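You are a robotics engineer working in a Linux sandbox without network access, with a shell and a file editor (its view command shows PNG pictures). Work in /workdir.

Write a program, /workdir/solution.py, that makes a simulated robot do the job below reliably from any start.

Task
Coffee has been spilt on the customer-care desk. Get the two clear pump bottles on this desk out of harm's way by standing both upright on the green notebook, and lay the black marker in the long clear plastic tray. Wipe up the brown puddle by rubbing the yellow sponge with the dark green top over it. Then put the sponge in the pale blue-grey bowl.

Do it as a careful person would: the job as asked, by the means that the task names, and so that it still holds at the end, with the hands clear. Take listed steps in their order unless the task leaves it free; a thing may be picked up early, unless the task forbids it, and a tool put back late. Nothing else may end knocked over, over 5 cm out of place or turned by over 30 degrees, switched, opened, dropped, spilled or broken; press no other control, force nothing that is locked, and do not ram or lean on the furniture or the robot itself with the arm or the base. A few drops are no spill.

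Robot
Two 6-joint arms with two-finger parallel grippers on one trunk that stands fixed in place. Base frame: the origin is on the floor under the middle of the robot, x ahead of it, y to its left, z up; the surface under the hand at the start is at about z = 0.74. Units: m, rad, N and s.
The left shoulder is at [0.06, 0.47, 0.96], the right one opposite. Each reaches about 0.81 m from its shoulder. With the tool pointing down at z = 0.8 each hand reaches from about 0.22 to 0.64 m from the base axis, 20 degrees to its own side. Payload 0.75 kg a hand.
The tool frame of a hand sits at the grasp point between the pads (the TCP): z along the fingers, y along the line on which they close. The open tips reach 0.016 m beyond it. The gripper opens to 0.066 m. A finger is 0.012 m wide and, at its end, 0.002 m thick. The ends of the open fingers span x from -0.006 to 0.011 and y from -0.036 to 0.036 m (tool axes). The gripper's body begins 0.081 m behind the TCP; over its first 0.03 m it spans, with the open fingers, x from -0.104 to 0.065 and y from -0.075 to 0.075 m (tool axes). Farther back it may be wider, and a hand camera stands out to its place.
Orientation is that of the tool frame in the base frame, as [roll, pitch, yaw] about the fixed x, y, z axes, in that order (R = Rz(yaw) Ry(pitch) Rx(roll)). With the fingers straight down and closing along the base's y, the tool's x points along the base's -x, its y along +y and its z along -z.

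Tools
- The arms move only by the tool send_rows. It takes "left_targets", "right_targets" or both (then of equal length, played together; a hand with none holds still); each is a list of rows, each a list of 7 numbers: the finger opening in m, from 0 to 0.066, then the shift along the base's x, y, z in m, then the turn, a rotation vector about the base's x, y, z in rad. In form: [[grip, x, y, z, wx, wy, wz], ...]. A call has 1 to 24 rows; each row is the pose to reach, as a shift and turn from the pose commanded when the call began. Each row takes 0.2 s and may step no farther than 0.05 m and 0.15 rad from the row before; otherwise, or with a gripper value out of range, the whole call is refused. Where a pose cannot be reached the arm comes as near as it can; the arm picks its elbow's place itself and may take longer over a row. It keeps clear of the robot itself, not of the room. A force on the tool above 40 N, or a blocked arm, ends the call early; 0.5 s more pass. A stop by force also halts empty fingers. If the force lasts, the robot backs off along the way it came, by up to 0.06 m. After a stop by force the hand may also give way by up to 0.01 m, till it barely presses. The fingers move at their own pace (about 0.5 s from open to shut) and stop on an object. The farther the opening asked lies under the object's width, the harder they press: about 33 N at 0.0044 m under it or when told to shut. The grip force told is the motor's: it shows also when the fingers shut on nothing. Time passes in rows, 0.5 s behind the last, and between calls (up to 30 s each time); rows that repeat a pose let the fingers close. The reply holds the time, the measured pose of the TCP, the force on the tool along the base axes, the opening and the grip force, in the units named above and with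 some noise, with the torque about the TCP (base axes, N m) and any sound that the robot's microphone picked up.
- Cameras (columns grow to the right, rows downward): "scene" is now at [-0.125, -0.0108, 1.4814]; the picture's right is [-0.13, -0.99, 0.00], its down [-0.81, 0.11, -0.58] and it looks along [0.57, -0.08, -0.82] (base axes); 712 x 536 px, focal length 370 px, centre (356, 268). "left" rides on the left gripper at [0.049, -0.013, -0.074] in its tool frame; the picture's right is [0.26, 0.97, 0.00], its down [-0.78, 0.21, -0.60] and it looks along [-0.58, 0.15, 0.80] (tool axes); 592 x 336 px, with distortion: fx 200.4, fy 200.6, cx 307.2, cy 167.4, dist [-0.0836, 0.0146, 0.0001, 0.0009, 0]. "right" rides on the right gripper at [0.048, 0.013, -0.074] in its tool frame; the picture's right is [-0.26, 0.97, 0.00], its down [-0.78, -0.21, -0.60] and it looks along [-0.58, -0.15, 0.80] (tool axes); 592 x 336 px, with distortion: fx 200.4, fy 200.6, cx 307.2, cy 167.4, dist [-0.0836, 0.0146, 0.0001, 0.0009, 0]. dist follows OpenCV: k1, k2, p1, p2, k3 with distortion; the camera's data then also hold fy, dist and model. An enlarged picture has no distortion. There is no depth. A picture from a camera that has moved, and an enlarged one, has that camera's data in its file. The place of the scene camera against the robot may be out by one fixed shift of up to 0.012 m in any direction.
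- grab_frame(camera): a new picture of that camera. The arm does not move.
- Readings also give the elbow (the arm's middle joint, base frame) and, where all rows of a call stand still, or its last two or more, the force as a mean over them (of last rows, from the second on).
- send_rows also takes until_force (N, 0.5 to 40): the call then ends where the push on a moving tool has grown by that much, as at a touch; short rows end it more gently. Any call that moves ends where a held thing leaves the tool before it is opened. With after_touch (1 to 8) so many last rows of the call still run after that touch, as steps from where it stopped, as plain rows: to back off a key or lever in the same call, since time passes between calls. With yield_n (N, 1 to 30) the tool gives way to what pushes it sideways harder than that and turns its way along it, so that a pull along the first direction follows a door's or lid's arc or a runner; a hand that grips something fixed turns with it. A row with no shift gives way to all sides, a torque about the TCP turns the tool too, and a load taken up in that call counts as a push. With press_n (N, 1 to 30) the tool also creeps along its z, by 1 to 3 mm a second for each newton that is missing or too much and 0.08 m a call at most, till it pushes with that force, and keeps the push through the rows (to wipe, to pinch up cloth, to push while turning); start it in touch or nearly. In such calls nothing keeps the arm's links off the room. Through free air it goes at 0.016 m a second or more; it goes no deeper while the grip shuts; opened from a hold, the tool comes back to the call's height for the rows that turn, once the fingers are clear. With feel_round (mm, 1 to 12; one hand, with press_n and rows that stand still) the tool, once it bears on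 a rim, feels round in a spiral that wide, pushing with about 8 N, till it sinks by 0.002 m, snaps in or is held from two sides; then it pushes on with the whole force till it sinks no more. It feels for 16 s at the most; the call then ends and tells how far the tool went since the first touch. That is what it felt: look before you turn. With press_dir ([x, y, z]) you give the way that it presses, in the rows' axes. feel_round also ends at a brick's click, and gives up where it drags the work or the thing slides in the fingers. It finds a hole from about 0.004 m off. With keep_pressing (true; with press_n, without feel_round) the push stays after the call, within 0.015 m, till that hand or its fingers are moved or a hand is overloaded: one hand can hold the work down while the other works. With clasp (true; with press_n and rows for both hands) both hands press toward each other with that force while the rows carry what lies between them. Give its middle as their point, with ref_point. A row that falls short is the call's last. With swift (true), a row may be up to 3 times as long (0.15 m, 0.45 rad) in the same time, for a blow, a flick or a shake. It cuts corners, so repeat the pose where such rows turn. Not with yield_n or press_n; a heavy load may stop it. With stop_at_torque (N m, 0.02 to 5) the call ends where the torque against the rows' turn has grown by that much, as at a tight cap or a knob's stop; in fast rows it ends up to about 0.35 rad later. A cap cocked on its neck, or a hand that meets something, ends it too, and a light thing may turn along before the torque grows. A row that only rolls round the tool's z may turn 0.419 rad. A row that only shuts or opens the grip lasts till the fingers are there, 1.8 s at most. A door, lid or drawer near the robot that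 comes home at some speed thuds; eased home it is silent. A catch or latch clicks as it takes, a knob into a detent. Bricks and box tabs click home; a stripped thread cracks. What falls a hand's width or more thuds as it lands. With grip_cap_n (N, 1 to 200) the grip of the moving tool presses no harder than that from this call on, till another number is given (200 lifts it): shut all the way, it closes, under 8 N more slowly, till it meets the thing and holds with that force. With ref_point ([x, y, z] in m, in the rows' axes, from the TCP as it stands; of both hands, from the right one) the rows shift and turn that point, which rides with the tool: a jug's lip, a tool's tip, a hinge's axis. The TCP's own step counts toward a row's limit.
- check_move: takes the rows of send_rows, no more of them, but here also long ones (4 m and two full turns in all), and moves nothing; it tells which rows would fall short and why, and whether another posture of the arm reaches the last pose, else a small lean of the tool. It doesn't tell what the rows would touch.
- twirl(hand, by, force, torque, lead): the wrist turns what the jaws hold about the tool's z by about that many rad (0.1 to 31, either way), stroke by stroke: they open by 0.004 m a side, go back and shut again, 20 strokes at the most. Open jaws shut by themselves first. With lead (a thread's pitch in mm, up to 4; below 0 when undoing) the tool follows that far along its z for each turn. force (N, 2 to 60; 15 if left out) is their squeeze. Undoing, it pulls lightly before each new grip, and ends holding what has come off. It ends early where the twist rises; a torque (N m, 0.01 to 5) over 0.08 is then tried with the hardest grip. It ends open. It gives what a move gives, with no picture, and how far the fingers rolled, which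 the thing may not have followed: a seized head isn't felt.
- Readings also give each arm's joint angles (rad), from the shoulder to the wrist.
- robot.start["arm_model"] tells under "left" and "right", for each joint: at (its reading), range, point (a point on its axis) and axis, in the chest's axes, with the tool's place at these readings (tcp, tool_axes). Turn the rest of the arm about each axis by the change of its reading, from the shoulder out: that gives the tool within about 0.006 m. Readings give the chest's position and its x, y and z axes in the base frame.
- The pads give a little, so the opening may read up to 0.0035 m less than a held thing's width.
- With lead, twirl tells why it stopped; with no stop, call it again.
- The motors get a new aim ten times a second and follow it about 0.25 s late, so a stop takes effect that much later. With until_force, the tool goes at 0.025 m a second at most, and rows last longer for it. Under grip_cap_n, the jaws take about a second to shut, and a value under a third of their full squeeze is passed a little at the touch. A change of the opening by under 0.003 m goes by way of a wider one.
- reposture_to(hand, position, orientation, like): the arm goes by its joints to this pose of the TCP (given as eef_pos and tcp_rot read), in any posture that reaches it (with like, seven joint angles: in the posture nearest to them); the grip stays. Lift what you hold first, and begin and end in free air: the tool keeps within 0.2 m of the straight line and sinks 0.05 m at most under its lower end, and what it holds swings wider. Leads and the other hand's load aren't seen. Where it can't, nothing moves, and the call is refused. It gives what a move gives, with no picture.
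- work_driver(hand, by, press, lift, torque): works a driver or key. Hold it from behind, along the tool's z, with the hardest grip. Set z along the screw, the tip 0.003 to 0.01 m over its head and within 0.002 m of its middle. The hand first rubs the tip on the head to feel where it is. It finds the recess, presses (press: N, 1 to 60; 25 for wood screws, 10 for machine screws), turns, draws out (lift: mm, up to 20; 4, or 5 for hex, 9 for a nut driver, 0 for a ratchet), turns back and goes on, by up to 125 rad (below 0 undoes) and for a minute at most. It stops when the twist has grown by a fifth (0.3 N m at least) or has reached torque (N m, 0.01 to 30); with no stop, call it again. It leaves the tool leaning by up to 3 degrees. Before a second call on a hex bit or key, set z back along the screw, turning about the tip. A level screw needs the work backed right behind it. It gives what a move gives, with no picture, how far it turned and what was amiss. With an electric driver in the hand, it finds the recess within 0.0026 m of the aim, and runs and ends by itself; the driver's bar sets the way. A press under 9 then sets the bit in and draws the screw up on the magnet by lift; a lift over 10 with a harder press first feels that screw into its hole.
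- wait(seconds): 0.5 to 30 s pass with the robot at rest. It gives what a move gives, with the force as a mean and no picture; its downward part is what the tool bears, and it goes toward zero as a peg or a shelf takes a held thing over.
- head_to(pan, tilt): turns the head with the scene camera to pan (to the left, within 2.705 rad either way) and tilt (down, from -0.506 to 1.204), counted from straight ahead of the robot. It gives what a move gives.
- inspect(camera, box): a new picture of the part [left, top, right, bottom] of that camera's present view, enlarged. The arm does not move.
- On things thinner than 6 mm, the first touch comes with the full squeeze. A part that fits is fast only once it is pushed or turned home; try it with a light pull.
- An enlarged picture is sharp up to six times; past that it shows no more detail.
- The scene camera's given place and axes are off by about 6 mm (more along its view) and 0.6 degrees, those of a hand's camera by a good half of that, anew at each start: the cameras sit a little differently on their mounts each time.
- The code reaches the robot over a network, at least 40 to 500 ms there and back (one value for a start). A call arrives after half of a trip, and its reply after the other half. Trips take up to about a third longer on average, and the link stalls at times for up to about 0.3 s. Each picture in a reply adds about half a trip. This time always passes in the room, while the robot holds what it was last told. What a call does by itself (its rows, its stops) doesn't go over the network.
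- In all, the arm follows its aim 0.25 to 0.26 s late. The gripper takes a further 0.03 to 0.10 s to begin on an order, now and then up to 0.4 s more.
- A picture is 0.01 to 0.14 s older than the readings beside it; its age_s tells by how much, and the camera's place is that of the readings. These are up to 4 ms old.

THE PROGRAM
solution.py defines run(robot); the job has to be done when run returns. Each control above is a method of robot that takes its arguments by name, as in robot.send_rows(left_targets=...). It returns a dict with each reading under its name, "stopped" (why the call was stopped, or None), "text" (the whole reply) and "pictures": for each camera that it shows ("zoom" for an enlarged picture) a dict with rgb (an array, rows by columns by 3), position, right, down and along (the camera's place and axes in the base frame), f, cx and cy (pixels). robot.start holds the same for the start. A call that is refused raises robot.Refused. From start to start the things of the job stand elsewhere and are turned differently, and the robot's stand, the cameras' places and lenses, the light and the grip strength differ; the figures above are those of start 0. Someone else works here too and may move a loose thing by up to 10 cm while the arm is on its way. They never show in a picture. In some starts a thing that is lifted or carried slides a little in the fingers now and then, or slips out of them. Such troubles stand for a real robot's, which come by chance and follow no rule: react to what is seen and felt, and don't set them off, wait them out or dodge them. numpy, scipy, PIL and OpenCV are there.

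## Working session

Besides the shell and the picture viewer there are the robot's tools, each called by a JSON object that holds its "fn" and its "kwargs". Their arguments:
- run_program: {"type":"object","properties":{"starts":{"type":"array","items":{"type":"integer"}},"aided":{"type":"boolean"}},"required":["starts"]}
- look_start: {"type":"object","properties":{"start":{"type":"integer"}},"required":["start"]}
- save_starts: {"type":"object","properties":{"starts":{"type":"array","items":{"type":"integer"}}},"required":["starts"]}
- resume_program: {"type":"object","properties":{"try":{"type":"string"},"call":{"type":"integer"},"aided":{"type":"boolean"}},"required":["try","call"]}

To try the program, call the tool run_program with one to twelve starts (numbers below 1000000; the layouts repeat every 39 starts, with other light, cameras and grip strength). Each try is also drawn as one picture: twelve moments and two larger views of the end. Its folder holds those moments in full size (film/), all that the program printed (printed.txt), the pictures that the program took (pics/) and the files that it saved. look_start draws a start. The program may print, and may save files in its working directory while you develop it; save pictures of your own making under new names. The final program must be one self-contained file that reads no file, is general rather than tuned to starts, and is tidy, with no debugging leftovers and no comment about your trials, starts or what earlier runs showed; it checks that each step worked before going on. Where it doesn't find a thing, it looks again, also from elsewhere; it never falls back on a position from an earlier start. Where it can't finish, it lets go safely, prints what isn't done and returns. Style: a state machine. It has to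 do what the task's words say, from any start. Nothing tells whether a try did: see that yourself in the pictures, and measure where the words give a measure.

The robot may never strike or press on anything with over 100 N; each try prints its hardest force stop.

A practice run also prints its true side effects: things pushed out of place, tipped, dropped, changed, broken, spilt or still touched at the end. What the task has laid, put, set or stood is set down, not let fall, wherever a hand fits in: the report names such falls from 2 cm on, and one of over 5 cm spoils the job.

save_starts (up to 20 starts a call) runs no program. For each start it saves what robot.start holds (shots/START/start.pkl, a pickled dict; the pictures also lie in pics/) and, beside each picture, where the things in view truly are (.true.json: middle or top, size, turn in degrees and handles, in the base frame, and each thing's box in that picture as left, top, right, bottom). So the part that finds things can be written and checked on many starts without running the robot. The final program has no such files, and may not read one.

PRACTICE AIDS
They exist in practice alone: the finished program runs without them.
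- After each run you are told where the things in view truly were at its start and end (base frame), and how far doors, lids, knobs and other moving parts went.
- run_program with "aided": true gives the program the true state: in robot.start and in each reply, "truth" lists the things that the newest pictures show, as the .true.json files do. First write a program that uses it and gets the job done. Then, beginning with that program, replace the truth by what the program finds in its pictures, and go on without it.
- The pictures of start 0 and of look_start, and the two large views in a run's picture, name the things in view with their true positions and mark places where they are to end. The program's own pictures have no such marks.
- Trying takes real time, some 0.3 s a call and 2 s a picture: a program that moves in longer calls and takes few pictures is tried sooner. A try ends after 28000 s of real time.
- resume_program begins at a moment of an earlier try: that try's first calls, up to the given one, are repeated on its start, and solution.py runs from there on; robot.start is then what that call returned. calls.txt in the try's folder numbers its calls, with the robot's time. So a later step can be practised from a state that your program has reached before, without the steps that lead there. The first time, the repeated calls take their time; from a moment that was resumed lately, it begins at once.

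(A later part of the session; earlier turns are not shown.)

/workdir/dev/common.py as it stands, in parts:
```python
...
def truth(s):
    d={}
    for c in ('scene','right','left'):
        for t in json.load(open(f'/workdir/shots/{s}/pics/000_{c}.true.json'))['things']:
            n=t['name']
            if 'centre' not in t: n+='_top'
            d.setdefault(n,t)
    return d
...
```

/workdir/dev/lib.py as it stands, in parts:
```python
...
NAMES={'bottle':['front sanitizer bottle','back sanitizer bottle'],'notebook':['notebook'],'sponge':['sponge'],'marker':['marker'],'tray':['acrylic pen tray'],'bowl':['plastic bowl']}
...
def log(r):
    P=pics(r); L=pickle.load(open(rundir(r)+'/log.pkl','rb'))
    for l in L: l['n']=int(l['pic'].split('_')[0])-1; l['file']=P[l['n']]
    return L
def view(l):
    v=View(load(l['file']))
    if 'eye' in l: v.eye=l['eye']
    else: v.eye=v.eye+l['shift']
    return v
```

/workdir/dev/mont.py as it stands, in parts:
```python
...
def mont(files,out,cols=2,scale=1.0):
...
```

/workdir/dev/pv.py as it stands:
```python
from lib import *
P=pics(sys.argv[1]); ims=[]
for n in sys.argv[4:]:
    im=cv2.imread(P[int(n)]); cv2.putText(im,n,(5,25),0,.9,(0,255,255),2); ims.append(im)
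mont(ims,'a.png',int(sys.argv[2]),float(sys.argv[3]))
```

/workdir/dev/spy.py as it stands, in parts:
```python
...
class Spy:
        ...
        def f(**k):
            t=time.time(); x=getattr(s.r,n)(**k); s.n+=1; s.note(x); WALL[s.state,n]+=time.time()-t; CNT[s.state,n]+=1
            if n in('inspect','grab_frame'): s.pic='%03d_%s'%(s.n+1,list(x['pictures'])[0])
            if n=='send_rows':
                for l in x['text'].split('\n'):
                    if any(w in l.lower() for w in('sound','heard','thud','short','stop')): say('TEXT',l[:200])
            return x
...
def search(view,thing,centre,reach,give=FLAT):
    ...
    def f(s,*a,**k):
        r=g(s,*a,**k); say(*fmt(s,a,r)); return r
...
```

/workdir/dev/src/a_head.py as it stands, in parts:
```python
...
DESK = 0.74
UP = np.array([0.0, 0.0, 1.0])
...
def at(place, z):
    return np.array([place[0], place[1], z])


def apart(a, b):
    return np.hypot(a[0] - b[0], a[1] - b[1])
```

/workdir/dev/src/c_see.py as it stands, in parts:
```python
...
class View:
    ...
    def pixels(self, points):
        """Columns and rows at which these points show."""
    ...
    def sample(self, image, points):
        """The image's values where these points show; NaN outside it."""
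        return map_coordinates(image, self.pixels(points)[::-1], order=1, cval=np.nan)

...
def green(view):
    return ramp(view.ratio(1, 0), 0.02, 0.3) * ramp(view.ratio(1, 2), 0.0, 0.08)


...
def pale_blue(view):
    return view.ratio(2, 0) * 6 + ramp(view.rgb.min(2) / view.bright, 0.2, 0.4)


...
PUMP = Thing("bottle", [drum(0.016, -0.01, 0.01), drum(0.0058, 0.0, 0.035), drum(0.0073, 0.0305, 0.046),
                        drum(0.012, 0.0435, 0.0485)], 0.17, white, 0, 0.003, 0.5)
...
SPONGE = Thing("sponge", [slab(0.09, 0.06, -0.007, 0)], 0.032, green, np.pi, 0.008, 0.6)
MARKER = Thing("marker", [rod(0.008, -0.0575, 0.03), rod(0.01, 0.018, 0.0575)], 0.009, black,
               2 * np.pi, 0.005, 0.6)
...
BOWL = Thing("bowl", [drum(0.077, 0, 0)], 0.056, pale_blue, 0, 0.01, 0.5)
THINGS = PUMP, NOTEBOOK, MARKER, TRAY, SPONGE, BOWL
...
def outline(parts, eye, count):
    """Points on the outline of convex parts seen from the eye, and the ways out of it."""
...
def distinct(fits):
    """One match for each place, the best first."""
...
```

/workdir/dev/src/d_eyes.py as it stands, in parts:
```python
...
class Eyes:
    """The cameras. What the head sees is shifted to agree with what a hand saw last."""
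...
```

```bash
cd /workdir/dev; cat common.py mont.py; cat > t6.py <<'E'
from lib import *
PN={'bottle':['front sanitizer bottle pump','back sanitizer bottle pump']}
def trues(T,th): return [np.array(T[n]['handles'][0])-UP*.048 if th is PUMP else np.array(T[n]['centre']) for n in PN.get(th.name,NAMES[th.name]) if n in T]
if __name__=='__main__':
  for s in (10,14,17,26,29,36):
    L=[l for l in log(f'012_start{s}') if l['thing']=='tile']; line=f'{s}'
    V=[view(l) for l in L]; T=L[0]['T']
    for th in THINGS:
        t=time.time(); F=distinct([f for v,tile in zip(V,Eyes.TILES) for f in search(v,th,at(tile,DESK+th.height),(.3,.33,0))]); tr=trues(T,th)
        good=[max([f.score for f in F if apart(f.place,c)<.035],default=0) for c in tr]
        bad=max([f.score for f in F if all(apart(f.place,c)>.035 for c in tr)],default=0)
        line+=f' | {th.name[:4]} '+','.join('%.2f'%g for g in good)+' (%.2f) %.1fs'%(bad,time.time()-t)
    print(line)
E
python t6.py; python - <<'E'
import sys; sys.path.insert(0,'/workdir/dev')
from lib import *
ims=[cv2.imread(l['file']) for s in (10,29,36) for l in log(f'012_start{s}') if l['thing']=='tile']
ims=[ims[i] for i in (1,0,3,2,5,4)]
mont(ims,'/workdir/dev/a.png',2,1.0)
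E
```

```text
import json, pickle, numpy as np, cv2
def truth(s):
    d={}
    for c in ('scene','right','left'):
        for t in json.load(open(f'/workdir/shots/{s}/pics/000_{c}.true.json'))['things']:
            n=t['name']
            if 'centre' not in t: n+='_top'
            d.setdefault(n,t)
    return d
def start(s): return pickle.load(open(f'/workdir/shots/{s}/start.pkl','rb'))
import sys,cv2,numpy as np
def mont(files,out,cols=2,scale=1.0):
    ims=[cv2.imread(f) if isinstance(f,str) else f for f in files]
    ims=[cv2.resize(i,None,fx=scale,fy=scale,interpolation=cv2.INTER_AREA) for i in ims]
    h=max(i.shape[0] for i in ims); w=max(i.shape[1] for i in ims)
    rows=(len(ims)+cols-1)//cols
    M=np.zeros((rows*h,cols*w,3),np.uint8)
    for k,i in enumerate(ims):
        M[k//cols*h:k//cols*h+i.shape[0],k%cols*w:k%cols*w+i.shape[1]]=i
        if isinstance(files[k],str): cv2.putText(M,'/'.join(files[k].split('/')[-3::2]),(k%cols*w+3,k//cols*h+12),0,0.4,(0,255,255),1)
    cv2.imwrite(out,M)
if __name__=='__main__':
    mont(sys.argv[3:],'/workdir/dev/a.png',int(sys.argv[1]),float(sys.argv[2]))
10 | bott 0.85,0.89 (0.73) 1.1s | note 0.77 (0.42) 0.1s | mark 0.54 (0.69) 0.7s | tray 1.00 (0.70) 8.2s | spon 0.94 (0.48) 0.1s | bowl 0.68 (0.48) 0.2s
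14 | bott 0.83,0.89 (0.69) 1.1s | note 0.58 (0.33) 0.1s | mark 0.65 (0.74) 1.0s | tray 0.93 (0.52) 9.2s | spon 0.94 (0.48) 0.1s | bowl 0.92 (0.52) 0.2s
17 | bott 0.78,0.86 (0.74) 1.0s | note 0.78 (0.47) 0.1s | mark 0.54 (0.72) 1.1s | tray 0.90 (0.63) 8.0s | spon 0.77 (0.53) 0.1s | bowl 0.59 (0.41) 0.2s
26 | bott 0.87,0.80 (0.65) 1.0s | note 0.65 (0.39) 0.1s | mark 0.61 (0.67) 0.8s | tray 0.91 (0.56) 7.8s | spon 0.94 (0.52) 0.1s | bowl 0.67 (0.53) 0.2s
29 | bott 0.90,0.84 (0.71) 1.0s | note 0.00 (0.37) 0.1s | mark 0.87 (0.70) 2.2s | tray 0.88 (0.65) 8.1s | spon 0.94 (0.50) 0.1s | bowl 0.73 (0.51) 0.2s
36 | bott 0.83,0.85 (0.63) 1.0s | note 0.72 (0.33) 0.1s | mark 0.68 (0.76) 1.3s | tray 0.82 (0.49) 8.0s | spon 0.85 (0.52) 0.1s | bowl 0.78 (0.50) 0.2s
```

View /workdir/dev/a.png

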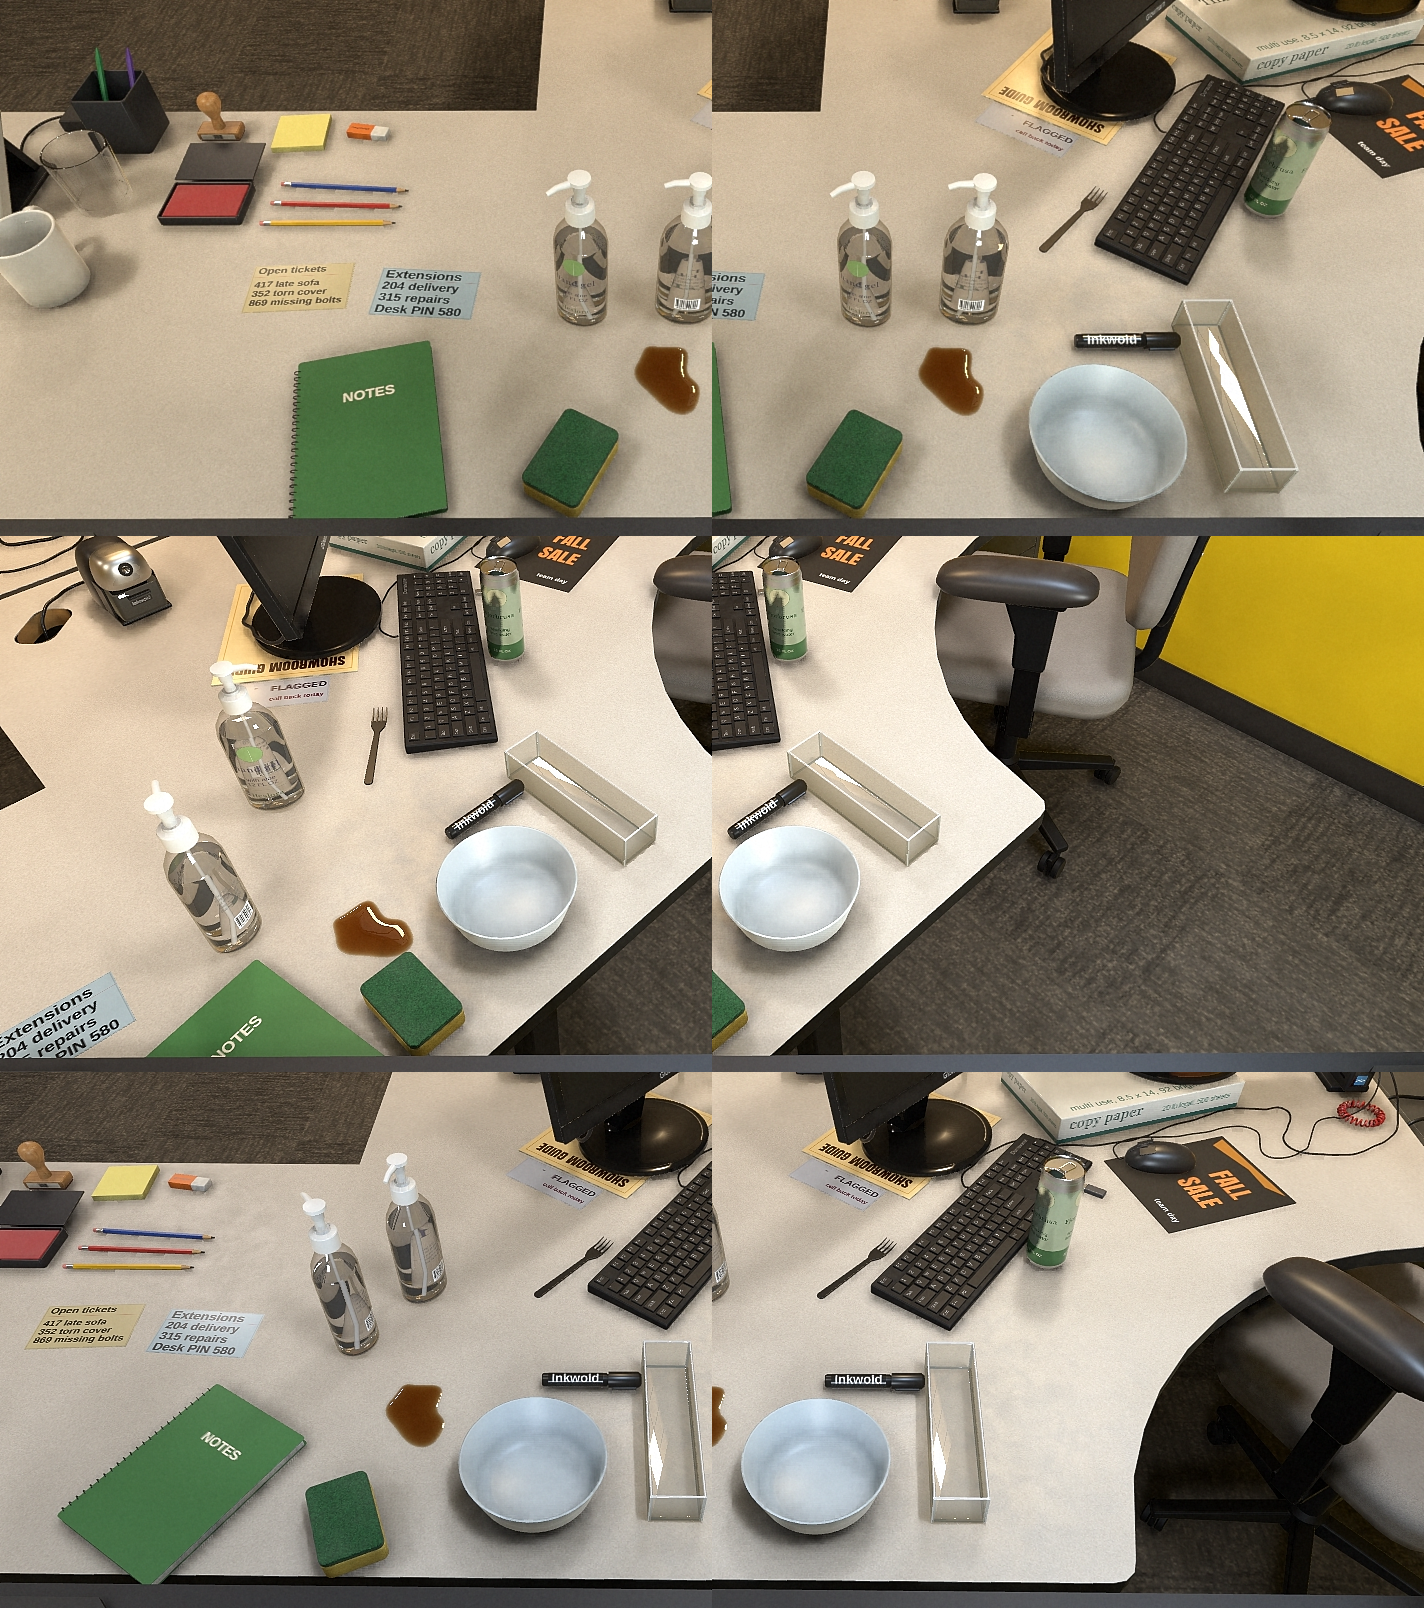

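```bash
cd /workdir/dev; cat > t7.py <<'E'
from lib import *
from t6 import trues
def crop(v,th,f,half=60):
    im=np.uint8(v.rgb[...,::-1]).copy(); im=cv2.copyMakeBorder(im,200,200,200,200,0); c=np.round(v.pixels(f.place)).astype(int)+200
    im=cv2.resize(im[c[1]-half:c[1]+half,c[0]-half:c[0]+half],(180,180),interpolation=cv2.INTER_CUBIC); k=90/half
    p,o=outline(th.parts,(v.eye-f.place)@f.axes,50)
    for u in v.pixels(f.place+p@f.axes.T).T: cv2.circle(im,tuple(int(x) for x in np.round((u+200.5-c+half)*k-.5)),1,(255,0,255),-1)
    cv2.putText(im,'%.2f'%f.score,(3,15),0,.55,(0,0,255),2); return im
if __name__=='__main__':
  ims=[]
  for s in (10,14,17,26,29,36):
    L=[l for l in log(f'012_start{s}') if l['thing']=='tile']; V=[view(l) for l in L]
    for th,n in ((PUMP,5),(MARKER,3)):
        A=[(f,v) for v,tile in zip(V,Eyes.TILES) for f in search(v,th,at(tile,DESK+th.height),(.3,.33,0))]
        for f in distinct([a[0] for a in A])[:n]: ims.append(crop([a[1] for a in A if a[0] is f][0],th,f))
  mont(ims,'a.png',8,1)
E
python t7.py; python -c "
from lib import *
for s in (29,36,10,14,26): T=truth(s); print(s,T['notebook']['centre'],T['notebook'].get('yaw'))
print(sorted(round(truth(s)['notebook']['centre'][0],3) for s in range(39)))
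print(truth(0)['sponge'],truth(0)['plastic bowl'],truth(0)['marker'],truth(0)['front sanitizer bottle'])
"
```

```text
29 [0.202, 0.321, 0.746] -35.0
36 [0.341, 0.455, 0.746] -121.0
10 [0.31, 0.245, 0.746] -78.0
14 [0.31, 0.293, 0.746] 84.0
26 [0.402, 0.33, 0.746] -164.0
[0.202, 0.288, 0.291, 0.303, 0.31, 0.31, 0.322, 0.326, 0.327, 0.327, 0.328, 0.331, 0.331, 0.334, 0.337, 0.341, 0.341, 0.341, 0.348, 0.348, 0.35, 0.351, 0.352, 0.352, 0.353, 0.356, 0.358, 0.363, 0.366, 0.369, 0.374, 0.381, 0.386, 0.386, 0.388, 0.395, 0.402, 0.418, 0.432]
{'name': 'sponge', 'centre': [0.285, -0.076, 0.756], 'corners': [[0.322, -0.115, 0.757], [0.335, -0.056, 0.743], [0.247, -0.038, 0.743], [0.235, -0.096, 0.743]], 'top_z': 0.772, 'box': [342, 275, 374, 319]} {'name': 'plastic bowl', 'centre': [0.342, -0.224, 0.768], 'size': [0.156, 0.152, 0.056], 'yaw': -165.0, 'tilt': 0, 'foot_top_z': [0.74, 0.796], 'box': [385, 233, 454, 294]} {'name': 'marker', 'centre': [0.48, -0.283, 0.749], 'size': [0.017, 0.017, 0.106], 'yaw': -180.0, 'tilt': 89, 'foot_top_z': [0.737, 0.762], 'box': [406, 220, 437, 230]} {'name': 'front sanitizer bottle', 'centre': [0.547, 0.009, 0.835], 'size': [0.062, 0.051, 0.19], 'yaw': 172.0, 'tilt': 0, 'foot_top_z': [0.74, 0.929], 'box': [297, 160, 322, 227]}
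```

View /workdir/dev/a.png

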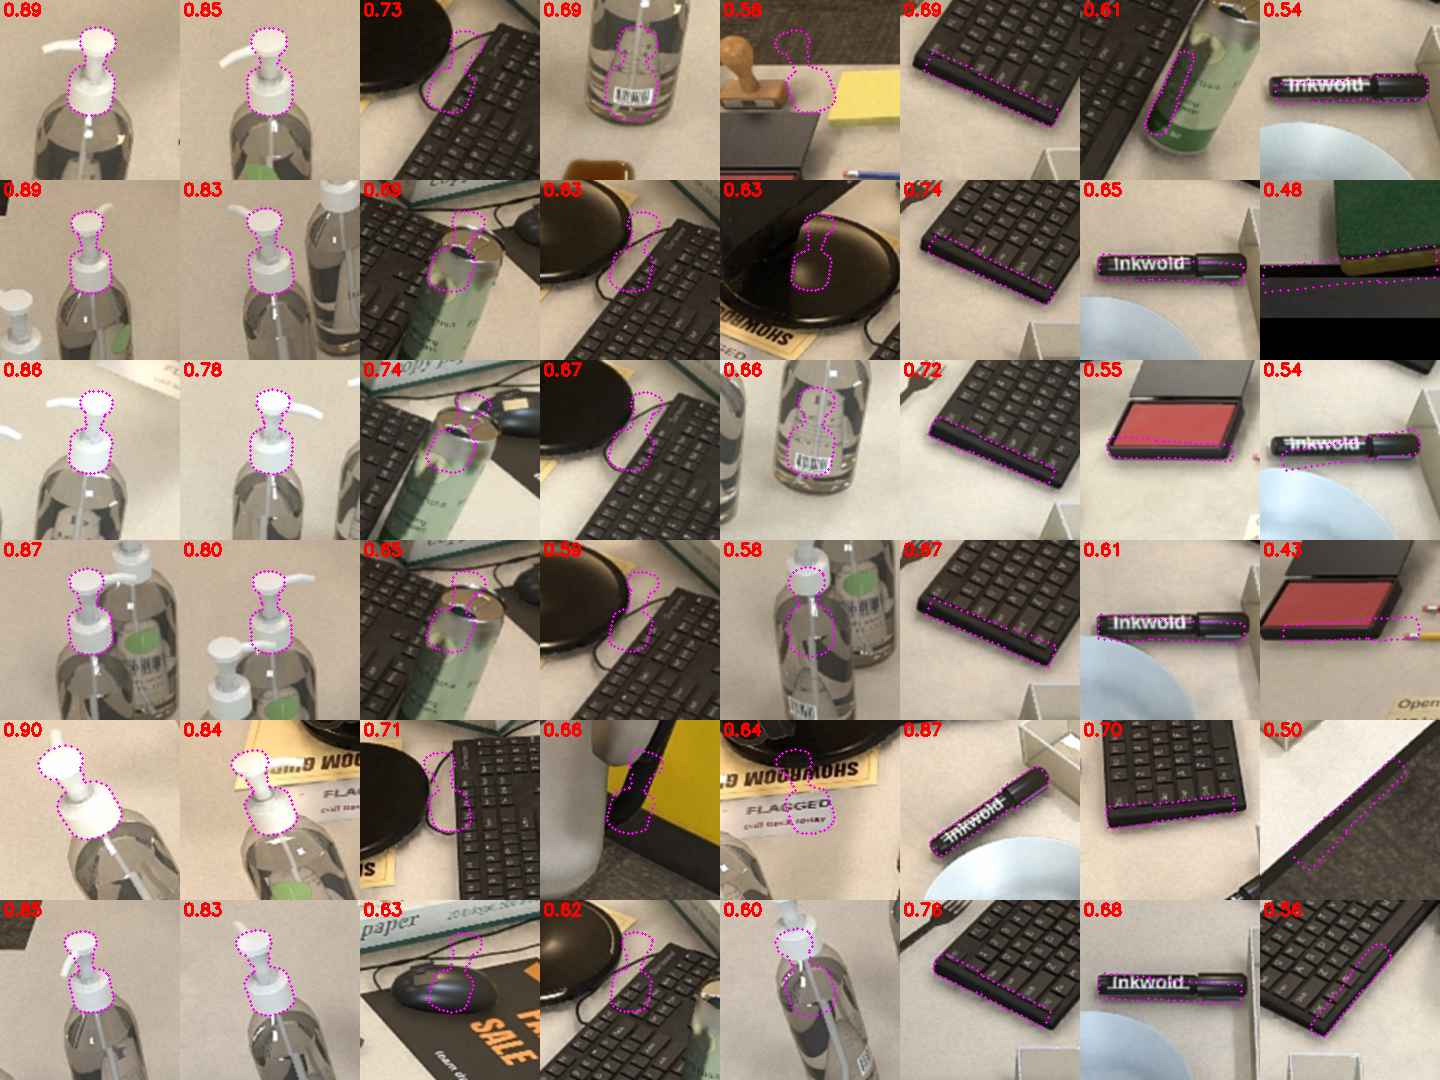

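```bash
cd /workdir/dev; cat > t8.py <<'E'
from lib import *
from t6 import trues
ims=[]
for s in (10,14,17,26,29,36):
    L=log(f'012_start{s}'); l=[l for l in L if l['thing']=='close sponge'][0]; v=view(l)
    f=search(v,SPONGE,at(trues(l['T'],SPONGE)[0],.772),(.03,.03,0))[0]
    o=np.arange(-.07,.07,.0004); G=f.place+np.stack(np.meshgrid(o,o[50:-50],[0.]),-1)[:,:,0]@f.axes.T
    im=np.uint8(np.nan_to_num(np.stack([v.sample(v.rgb[...,k],G) for k in (2,1,0)],-1))); g=np.nan_to_num(v.sample(green(v),G))
    print(s,'len %.4f wid %.4f'%(g[100:150].sum(1).mean()*.0004,g[:,140:210].sum(0).mean()*.0004),'h %.0f'%np.degrees(f.heading), im[125,175])
    ims+=[np.vstack([im,np.uint8(np.dstack([g]*3)*255)])]
for s in (10,14,17,26,29,36):
    L=log(f'012_start{s}')[:2]; c=at(L[0]['T']['plastic bowl']['centre'],.796); v=view(L[int(c[1]>0.03)]); f=search(v,BOWL,c,(.03,.03,0))[0]
    o=np.arange(-.0875,.0875,.0005); G=f.place+np.stack(np.meshgrid(o,o,[0.]),-1)[:,:,0]
    im=np.uint8(np.nan_to_num(np.stack([v.sample(v.rgb[...,k],G) for k in (2,1,0)],-1))); g=np.nan_to_num(v.sample(pale_blue(v),G))
    print(s,np.percentile(g[100:250,100:250],[5,50,95]),np.percentile(g[:20,:20],50),np.percentile(g[-20:,-20:],50))
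    cv2.circle(im,(175,175),154,(255,0,255),1)
    ims+=[cv2.resize(np.vstack([im,np.uint8(np.clip(np.dstack([g]*3)*100+30,0,255))]),(250,500))]
mont(ims,'a.png',6,.7)
E
python t8.py
```

```text
10 len 0.0962 wid 0.0650 h -27 [45 74 42]
14 len 0.0938 wid 0.0657 h 98 [39 63 37]
17 len 0.0958 wid 0.0677 h 88 [63 91 53]
26 len 0.0958 wid 0.0654 h 52 [43 66 37]
29 len 0.0955 wid 0.0643 h 45 [58 89 53]
36 len 0.0978 wid 0.0649 h 21 [53 74 45]
10 [0.869 1.192 1.436] -0.020944316 -0.19286132
14 [0.856 1.282 1.554] 0.15377674 -0.06788421
17 [1.426 1.86  2.093] 0.3978718 0.4091813
26 [1.101 1.572 1.863] 0.44952178 0.20276213
29 [0.996 1.37  1.575] 0.38158822 -0.07111448
36 [1.302 1.772 2.025] 0.6553323 0.49652758
```

View /workdir/dev/a.png

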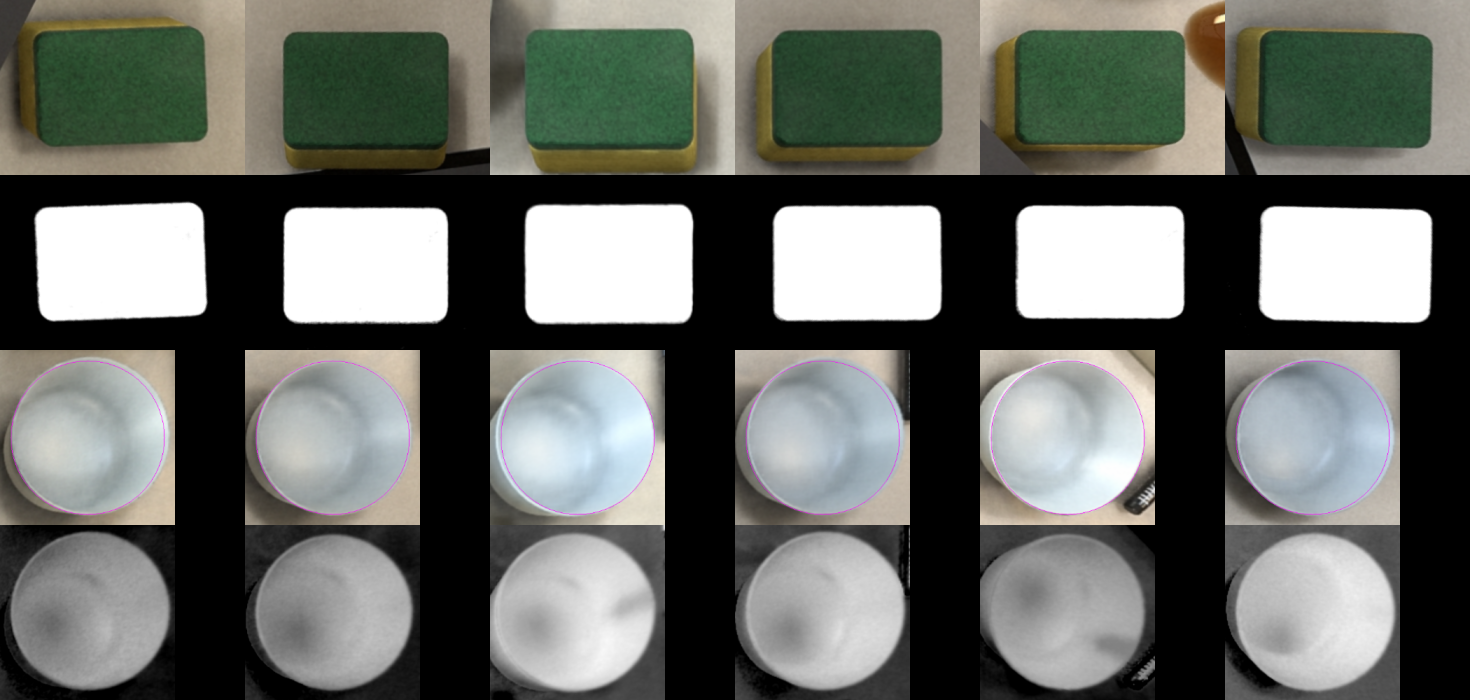

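```bash
cd /workdir/dev; grep -n -E "STATE|stains|SETBACK" ../runs/011_start1/out.txt | head -40; awk '/STATE fetch_sponge/{c++} c==1' ../runs/011_start1/out.txt | head -48 | cut -c1-170
```

```text
1:0 STATE begin t=0 cpu 0
4:8 STATE survey t=14 cpu 1
25:29 STATE fetch_bottle t=14 cpu 21
40:42 STATE carry_bottle t=70 cpu 23
64:58 STATE stand_bottle t=92 cpu 24
73:65 STATE survey t=107 cpu 24
82:73 STATE fetch_bottle t=112 cpu 26
93:82 STATE carry_bottle t=135 cpu 27
150:120 SETBACK Setback('the notebook does not stay under the bottle')
151:120 STATE recover t=186 cpu 29
161:128 STATE survey t=204 cpu 29
170:136 STATE fetch_marker t=209 cpu 31
187:150 STATE lay_marker t=241 cpu 32
206:167 STATE survey t=278 cpu 34
214:174 STATE fetch_sponge t=282 cpu 36
229:187 STATE wipe t=312 cpu 37
239:199 STATE stow_sponge t=354 cpu 37
244:204  stains 205_zoom 249
245:204 STATE wipe t=362 cpu 37
254:215 STATE stow_sponge t=404 cpu 38
259:220  stains 221_zoom 249
260:220 STATE wipe t=412 cpu 38
271:233 STATE stow_sponge t=459 cpu 38
285:245 STATE survey t=488 cpu 39
293:253  stains 254_zoom 217
294:253 STATE fetch_sponge t=492 cpu 41
311:268 STATE wipe t=530 cpu 42
322:281 STATE stow_sponge t=580 cpu 42
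342:299 STATE survey t=618 cpu 43
350:307  stains 308_zoom 159
351:307 STATE fetch_sponge t=624 cpu 45
363:317 STATE wipe t=652 cpu 45
372:324 STATE stow_sponge t=670 cpu 45
383:333 STATE survey t=689 cpu 46
391:341  stains 342_zoom 144
392:341 STATE fetch_sponge t=694 cpu 47
405:352 STATE wipe t=723 cpu 47
414:359 STATE stow_sponge t=741 cpu 48
433:376 STATE survey t=773 cpu 48
441:384  stains 385_zoom 218
174 STATE fetch_sponge t=282 cpu 36
175   go r [ 0.368  -0.0112  0.86  ] p70 s-57 n1 err [-1.8 -0.6 -1.4] F [-2.1, -2.5, -2.5] gap 0.0655
176  see 177_right sponge 0.66* [ 0.3666 -0.0049  0.7799] h-2 tilt0.6 [-0.0034  0.0051  0.0239]
177   go r [ 0.3666 -0.0049  0.8249] p70 s-59 n1 err [-0.8  1.3 -1. ] F [3.3, 5.1, -2.5] gap 0.0655
178  see 179_right sponge 0.84* [ 0.3669 -0.0049  0.7776] h-2 tilt1.1 [-0.0031  0.0051  0.0216]
179   go r [ 0.3669 -0.0049  0.8036] p70 s-59 n1 err [-1.5  2.4  1.7] F [2.6, 7.5, -2.1] gap 0.0655
180   go r [ 0.3669 -0.0049  0.8036] p70 s-59 n1 err [-0.   0.9  0.7] F [3.4, 6.4, -1.6] gap 0.0655
181  see 182_right sponge 0.90* [ 0.367  -0.0051  0.7763] h178 tilt0.8 [-0.003   0.0049  0.0203]
182   go r [ 0.367  -0.0051  0.8023] p70 s-59 n1 err [-0.1  1.1  1.8] F [5.1, 9.5, -1.5] gap 0.0655
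183   go r [ 0.367  -0.0051  0.8023] p70 s-59 n1 err [-0.3  0.5  0.1] F [-3.5, -8.9, -1.6] gap 0.0655
184  see 185_right sponge 0.92* [ 0.3668 -0.0054  0.7762] h-2 tilt0.7 [-0.0032  0.0046  0.0202]
185  see 186_zoom sponge 0.50* [ 0.3628 -0.0218  0.772 ] h90 tilt0.0 [-0.0072 -0.0118  0.016 ]
185  shift [0.0137 0.0296 0.    ] mounts {'left': (0.63, array([ 0.0033, -0.006 , -0.0006])), 'right': (0.65, array([ 0.0001, -0.0016,  0.0001]))}
186   go r [ 0.3668 -0.0054  0.7712] p70 s-59 n1 err [ 0.2 -1.5  1.4] F [-1.6, -4.1, 0.1] gap 0.0658
187  jaws 0.0 gap 0.0351 6.7
187 STATE wipe t=312 cpu 37
188   go r [ 0.3682 -0.0062  0.7976] p70 s-58 n1 err [-0.4 -0.3  0.2] F [7.7, 13.8, 0.2] gap 0.0252
189   go r [ 0.4985 -0.017   0.7976] p70 s-1 n1 err [-0.5  0.8  0.3] F [1.6, -0.3, -1.8] gap 0.018
190   go r [ 0.4985 -0.017   0.7776] p70 s-1 n1 err [0.6 4.8 7.2] F [-13.8, -12.3, 1.6] gap 0.018
191   go r [ 0.4985 -0.017   0.7726] p70 s-1 n1 err [-1.6  5.   8. ] F [-9.7, -8.4, 1.6] gap 0.0177
192   go r [ 0.4985 -0.017   0.7676] p70 s-1 n1 err [ 0.6  6.8 11.3] F [0.5, 3.6, 4.0] gap 0.0177
193   go r [ 0.4991 -0.0102  0.7789] p69 s-1 n1 err [-1.   2.4  0.8] F [3.0, 5.4, -0.6] gap 0.0177
193  lower True [ 0.4981 -0.0078  0.7797]
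196   go r [ 0.4985 -0.017   0.7747] p70 s-1 n11 err [-0.9  5.1  4.5] F [13.7, 16.4, 1.4] gap 0.0171
199   go r [ 0.4985 -0.017   0.7747] p70 s-1 n11 err [1.9 0.5 5.9] F [-9.9, -11.9, 0.1] gap 0.0171
199 STATE stow_sponge t=354 cpu 37
200   go r [ 0.5004 -0.0165  0.8056] p69 s-1 n1 err [-1.  -0.4  0.5] F [12.9, 13.8, -0.2] gap 0.0174
201  see 202_zoom bowl 0.56* 0.23 0.21 0.21 [ 0.3965 -0.1623  0.796 ] h-23 tilt0.0 [0.0125 0.0147 0.028 ]
202   go r [ 0.3965 -0.1623  0.8476] p70 s3 n3 err [-1.1 -1.9 -2.6] F [-6.0, -6.5, -4.2] gap 0.0174
203  see 204_zoom bowl 0.49* 0.33 0.27 0.24 [ 0.3916 -0.1604  0.796 ] h-22 tilt0.0 [0.0076 0.0166 0.028 ]
204  stains 205_zoom 249
204 STATE wipe t=362 cpu 37
205   go r [ 0.3954 -0.1642  0.845 ] p70 s3 n1 err [0.3 0.7 0.3] F [2.9, 2.6, 0.1] gap 0.0174
206   go r [ 0.4985 -0.017   0.7976] p70 s-1 n3 err [-2.1 -1.3  0.4] F [-1.6, -1.9, -0.2] gap 0.0174
207   go r [ 0.4985 -0.017   0.7776] p70 s-1 n1 err [-0.2  5.8  4.9] F [12.7, 14.8, 1.0] gap 0.0171
208   go r [ 0.4985 -0.017   0.7726] p70 s-1 n1 err [-2.   6.9  7.8] F [0.3, 3.7, 2.5] gap 0.0171
209   go r [ 0.4965 -0.0101  0.7804] p69 s-1 n1 err [0.8 1.9 3. ] F [-5.3, -4.2, 0.6] gap 0.0171
209  lower True [ 0.4973 -0.0082  0.7834]
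212   go r [ 0.4985 -0.017   0.7784] p70 s-1 n11 err [0.3 4.7 5.4] F [4.7, 5.8, 2.5] gap 0.0171
215   go r [ 0.4985 -0.017   0.7784] p70 s-1 n11 err [2.8 0.5 5.1] F [-9.0, -10.6, 0.8] gap 0.0171
215 STATE stow_sponge t=404 cpu 38
216   go r [ 0.5013 -0.0165  0.8085] p69 s-1 n1 err [-0.2  1.2 -1.4] F [2.2, 3.5, -1.8] gap 0.0174
217  see 218_zoom bowl 0.56* 0.20 0.20 0.20 [ 0.3964 -0.1623  0.796 ] h-22 tilt0.0 [0.0124 0.0147 0.028 ]
218   go r [ 0.3964 -0.1623  0.8476] p70 s3 n3 err [-0.6 -1.3 -1.4] F [-2.5, -2.5, -4.7] gap 0.0174
219  see 220_zoom bowl 0.49* 0.30 0.27 0.25 [ 0.3913 -0.1604  0.796 ] h-22 tilt0.0 [0.0073 0.0166 0.028 ]
220  stains 221_zoom 249
220 STATE wipe t=412 cpu 38
221   go r [ 0.3958 -0.1636  0.8462] p70 s3 n1 err [0.  0.2 0.4] F [3.8, 4.0, -2.7] gap 0.0174
```

```bash
cd /workdir/dev; python pv.py 011 2 0.8 202 205 204 254
```

```text
Traceback (most recent call last):
  File "/workdir/dev/pv.py", line 4, in <module>
    im=cv2.imread(P[int(n)]); cv2.putText(im,n,(5,25),0,.9,(0,255,255),2); ims.append(im)
                  ~^^^^^^^^
KeyError: 202
```

View /workdir/dev/a.png

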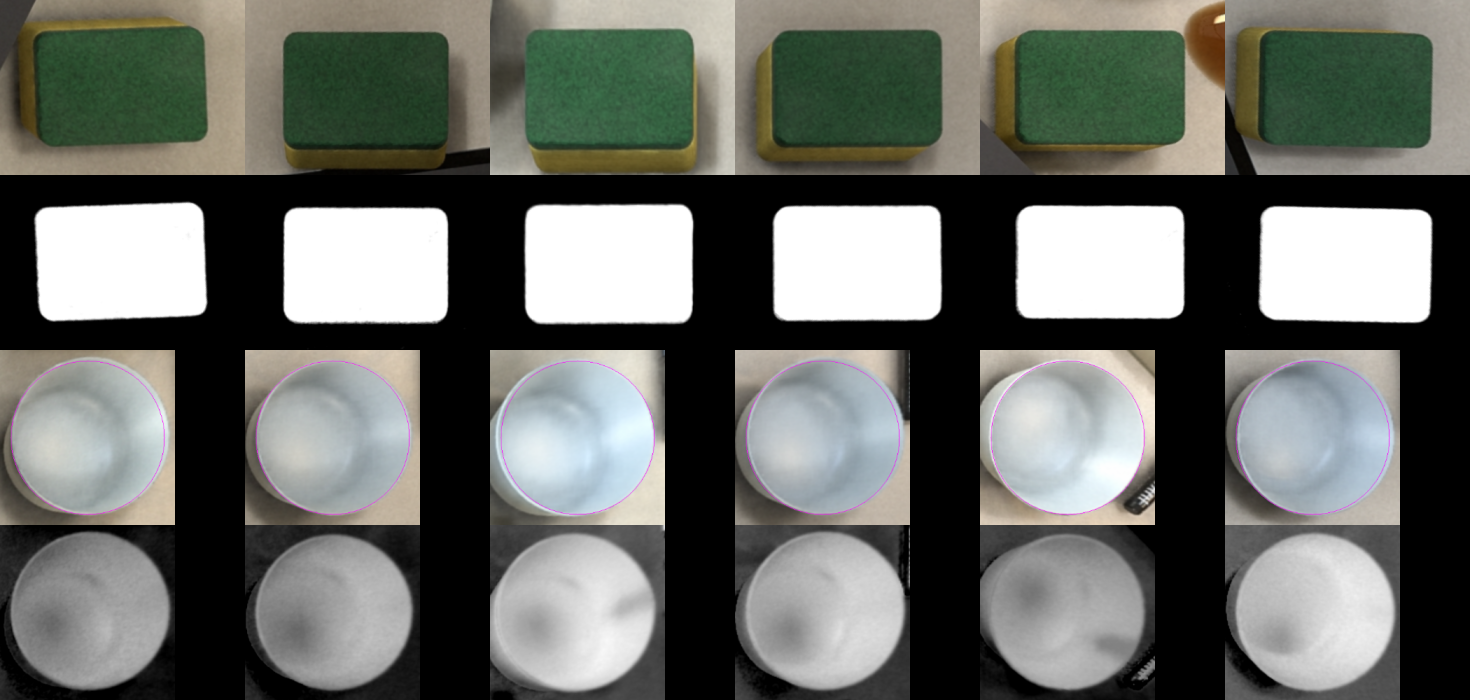

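```bash
cd /workdir/dev; python pv.py 011 2 0.8 201 204 203 253
```

```text
(no output)
```

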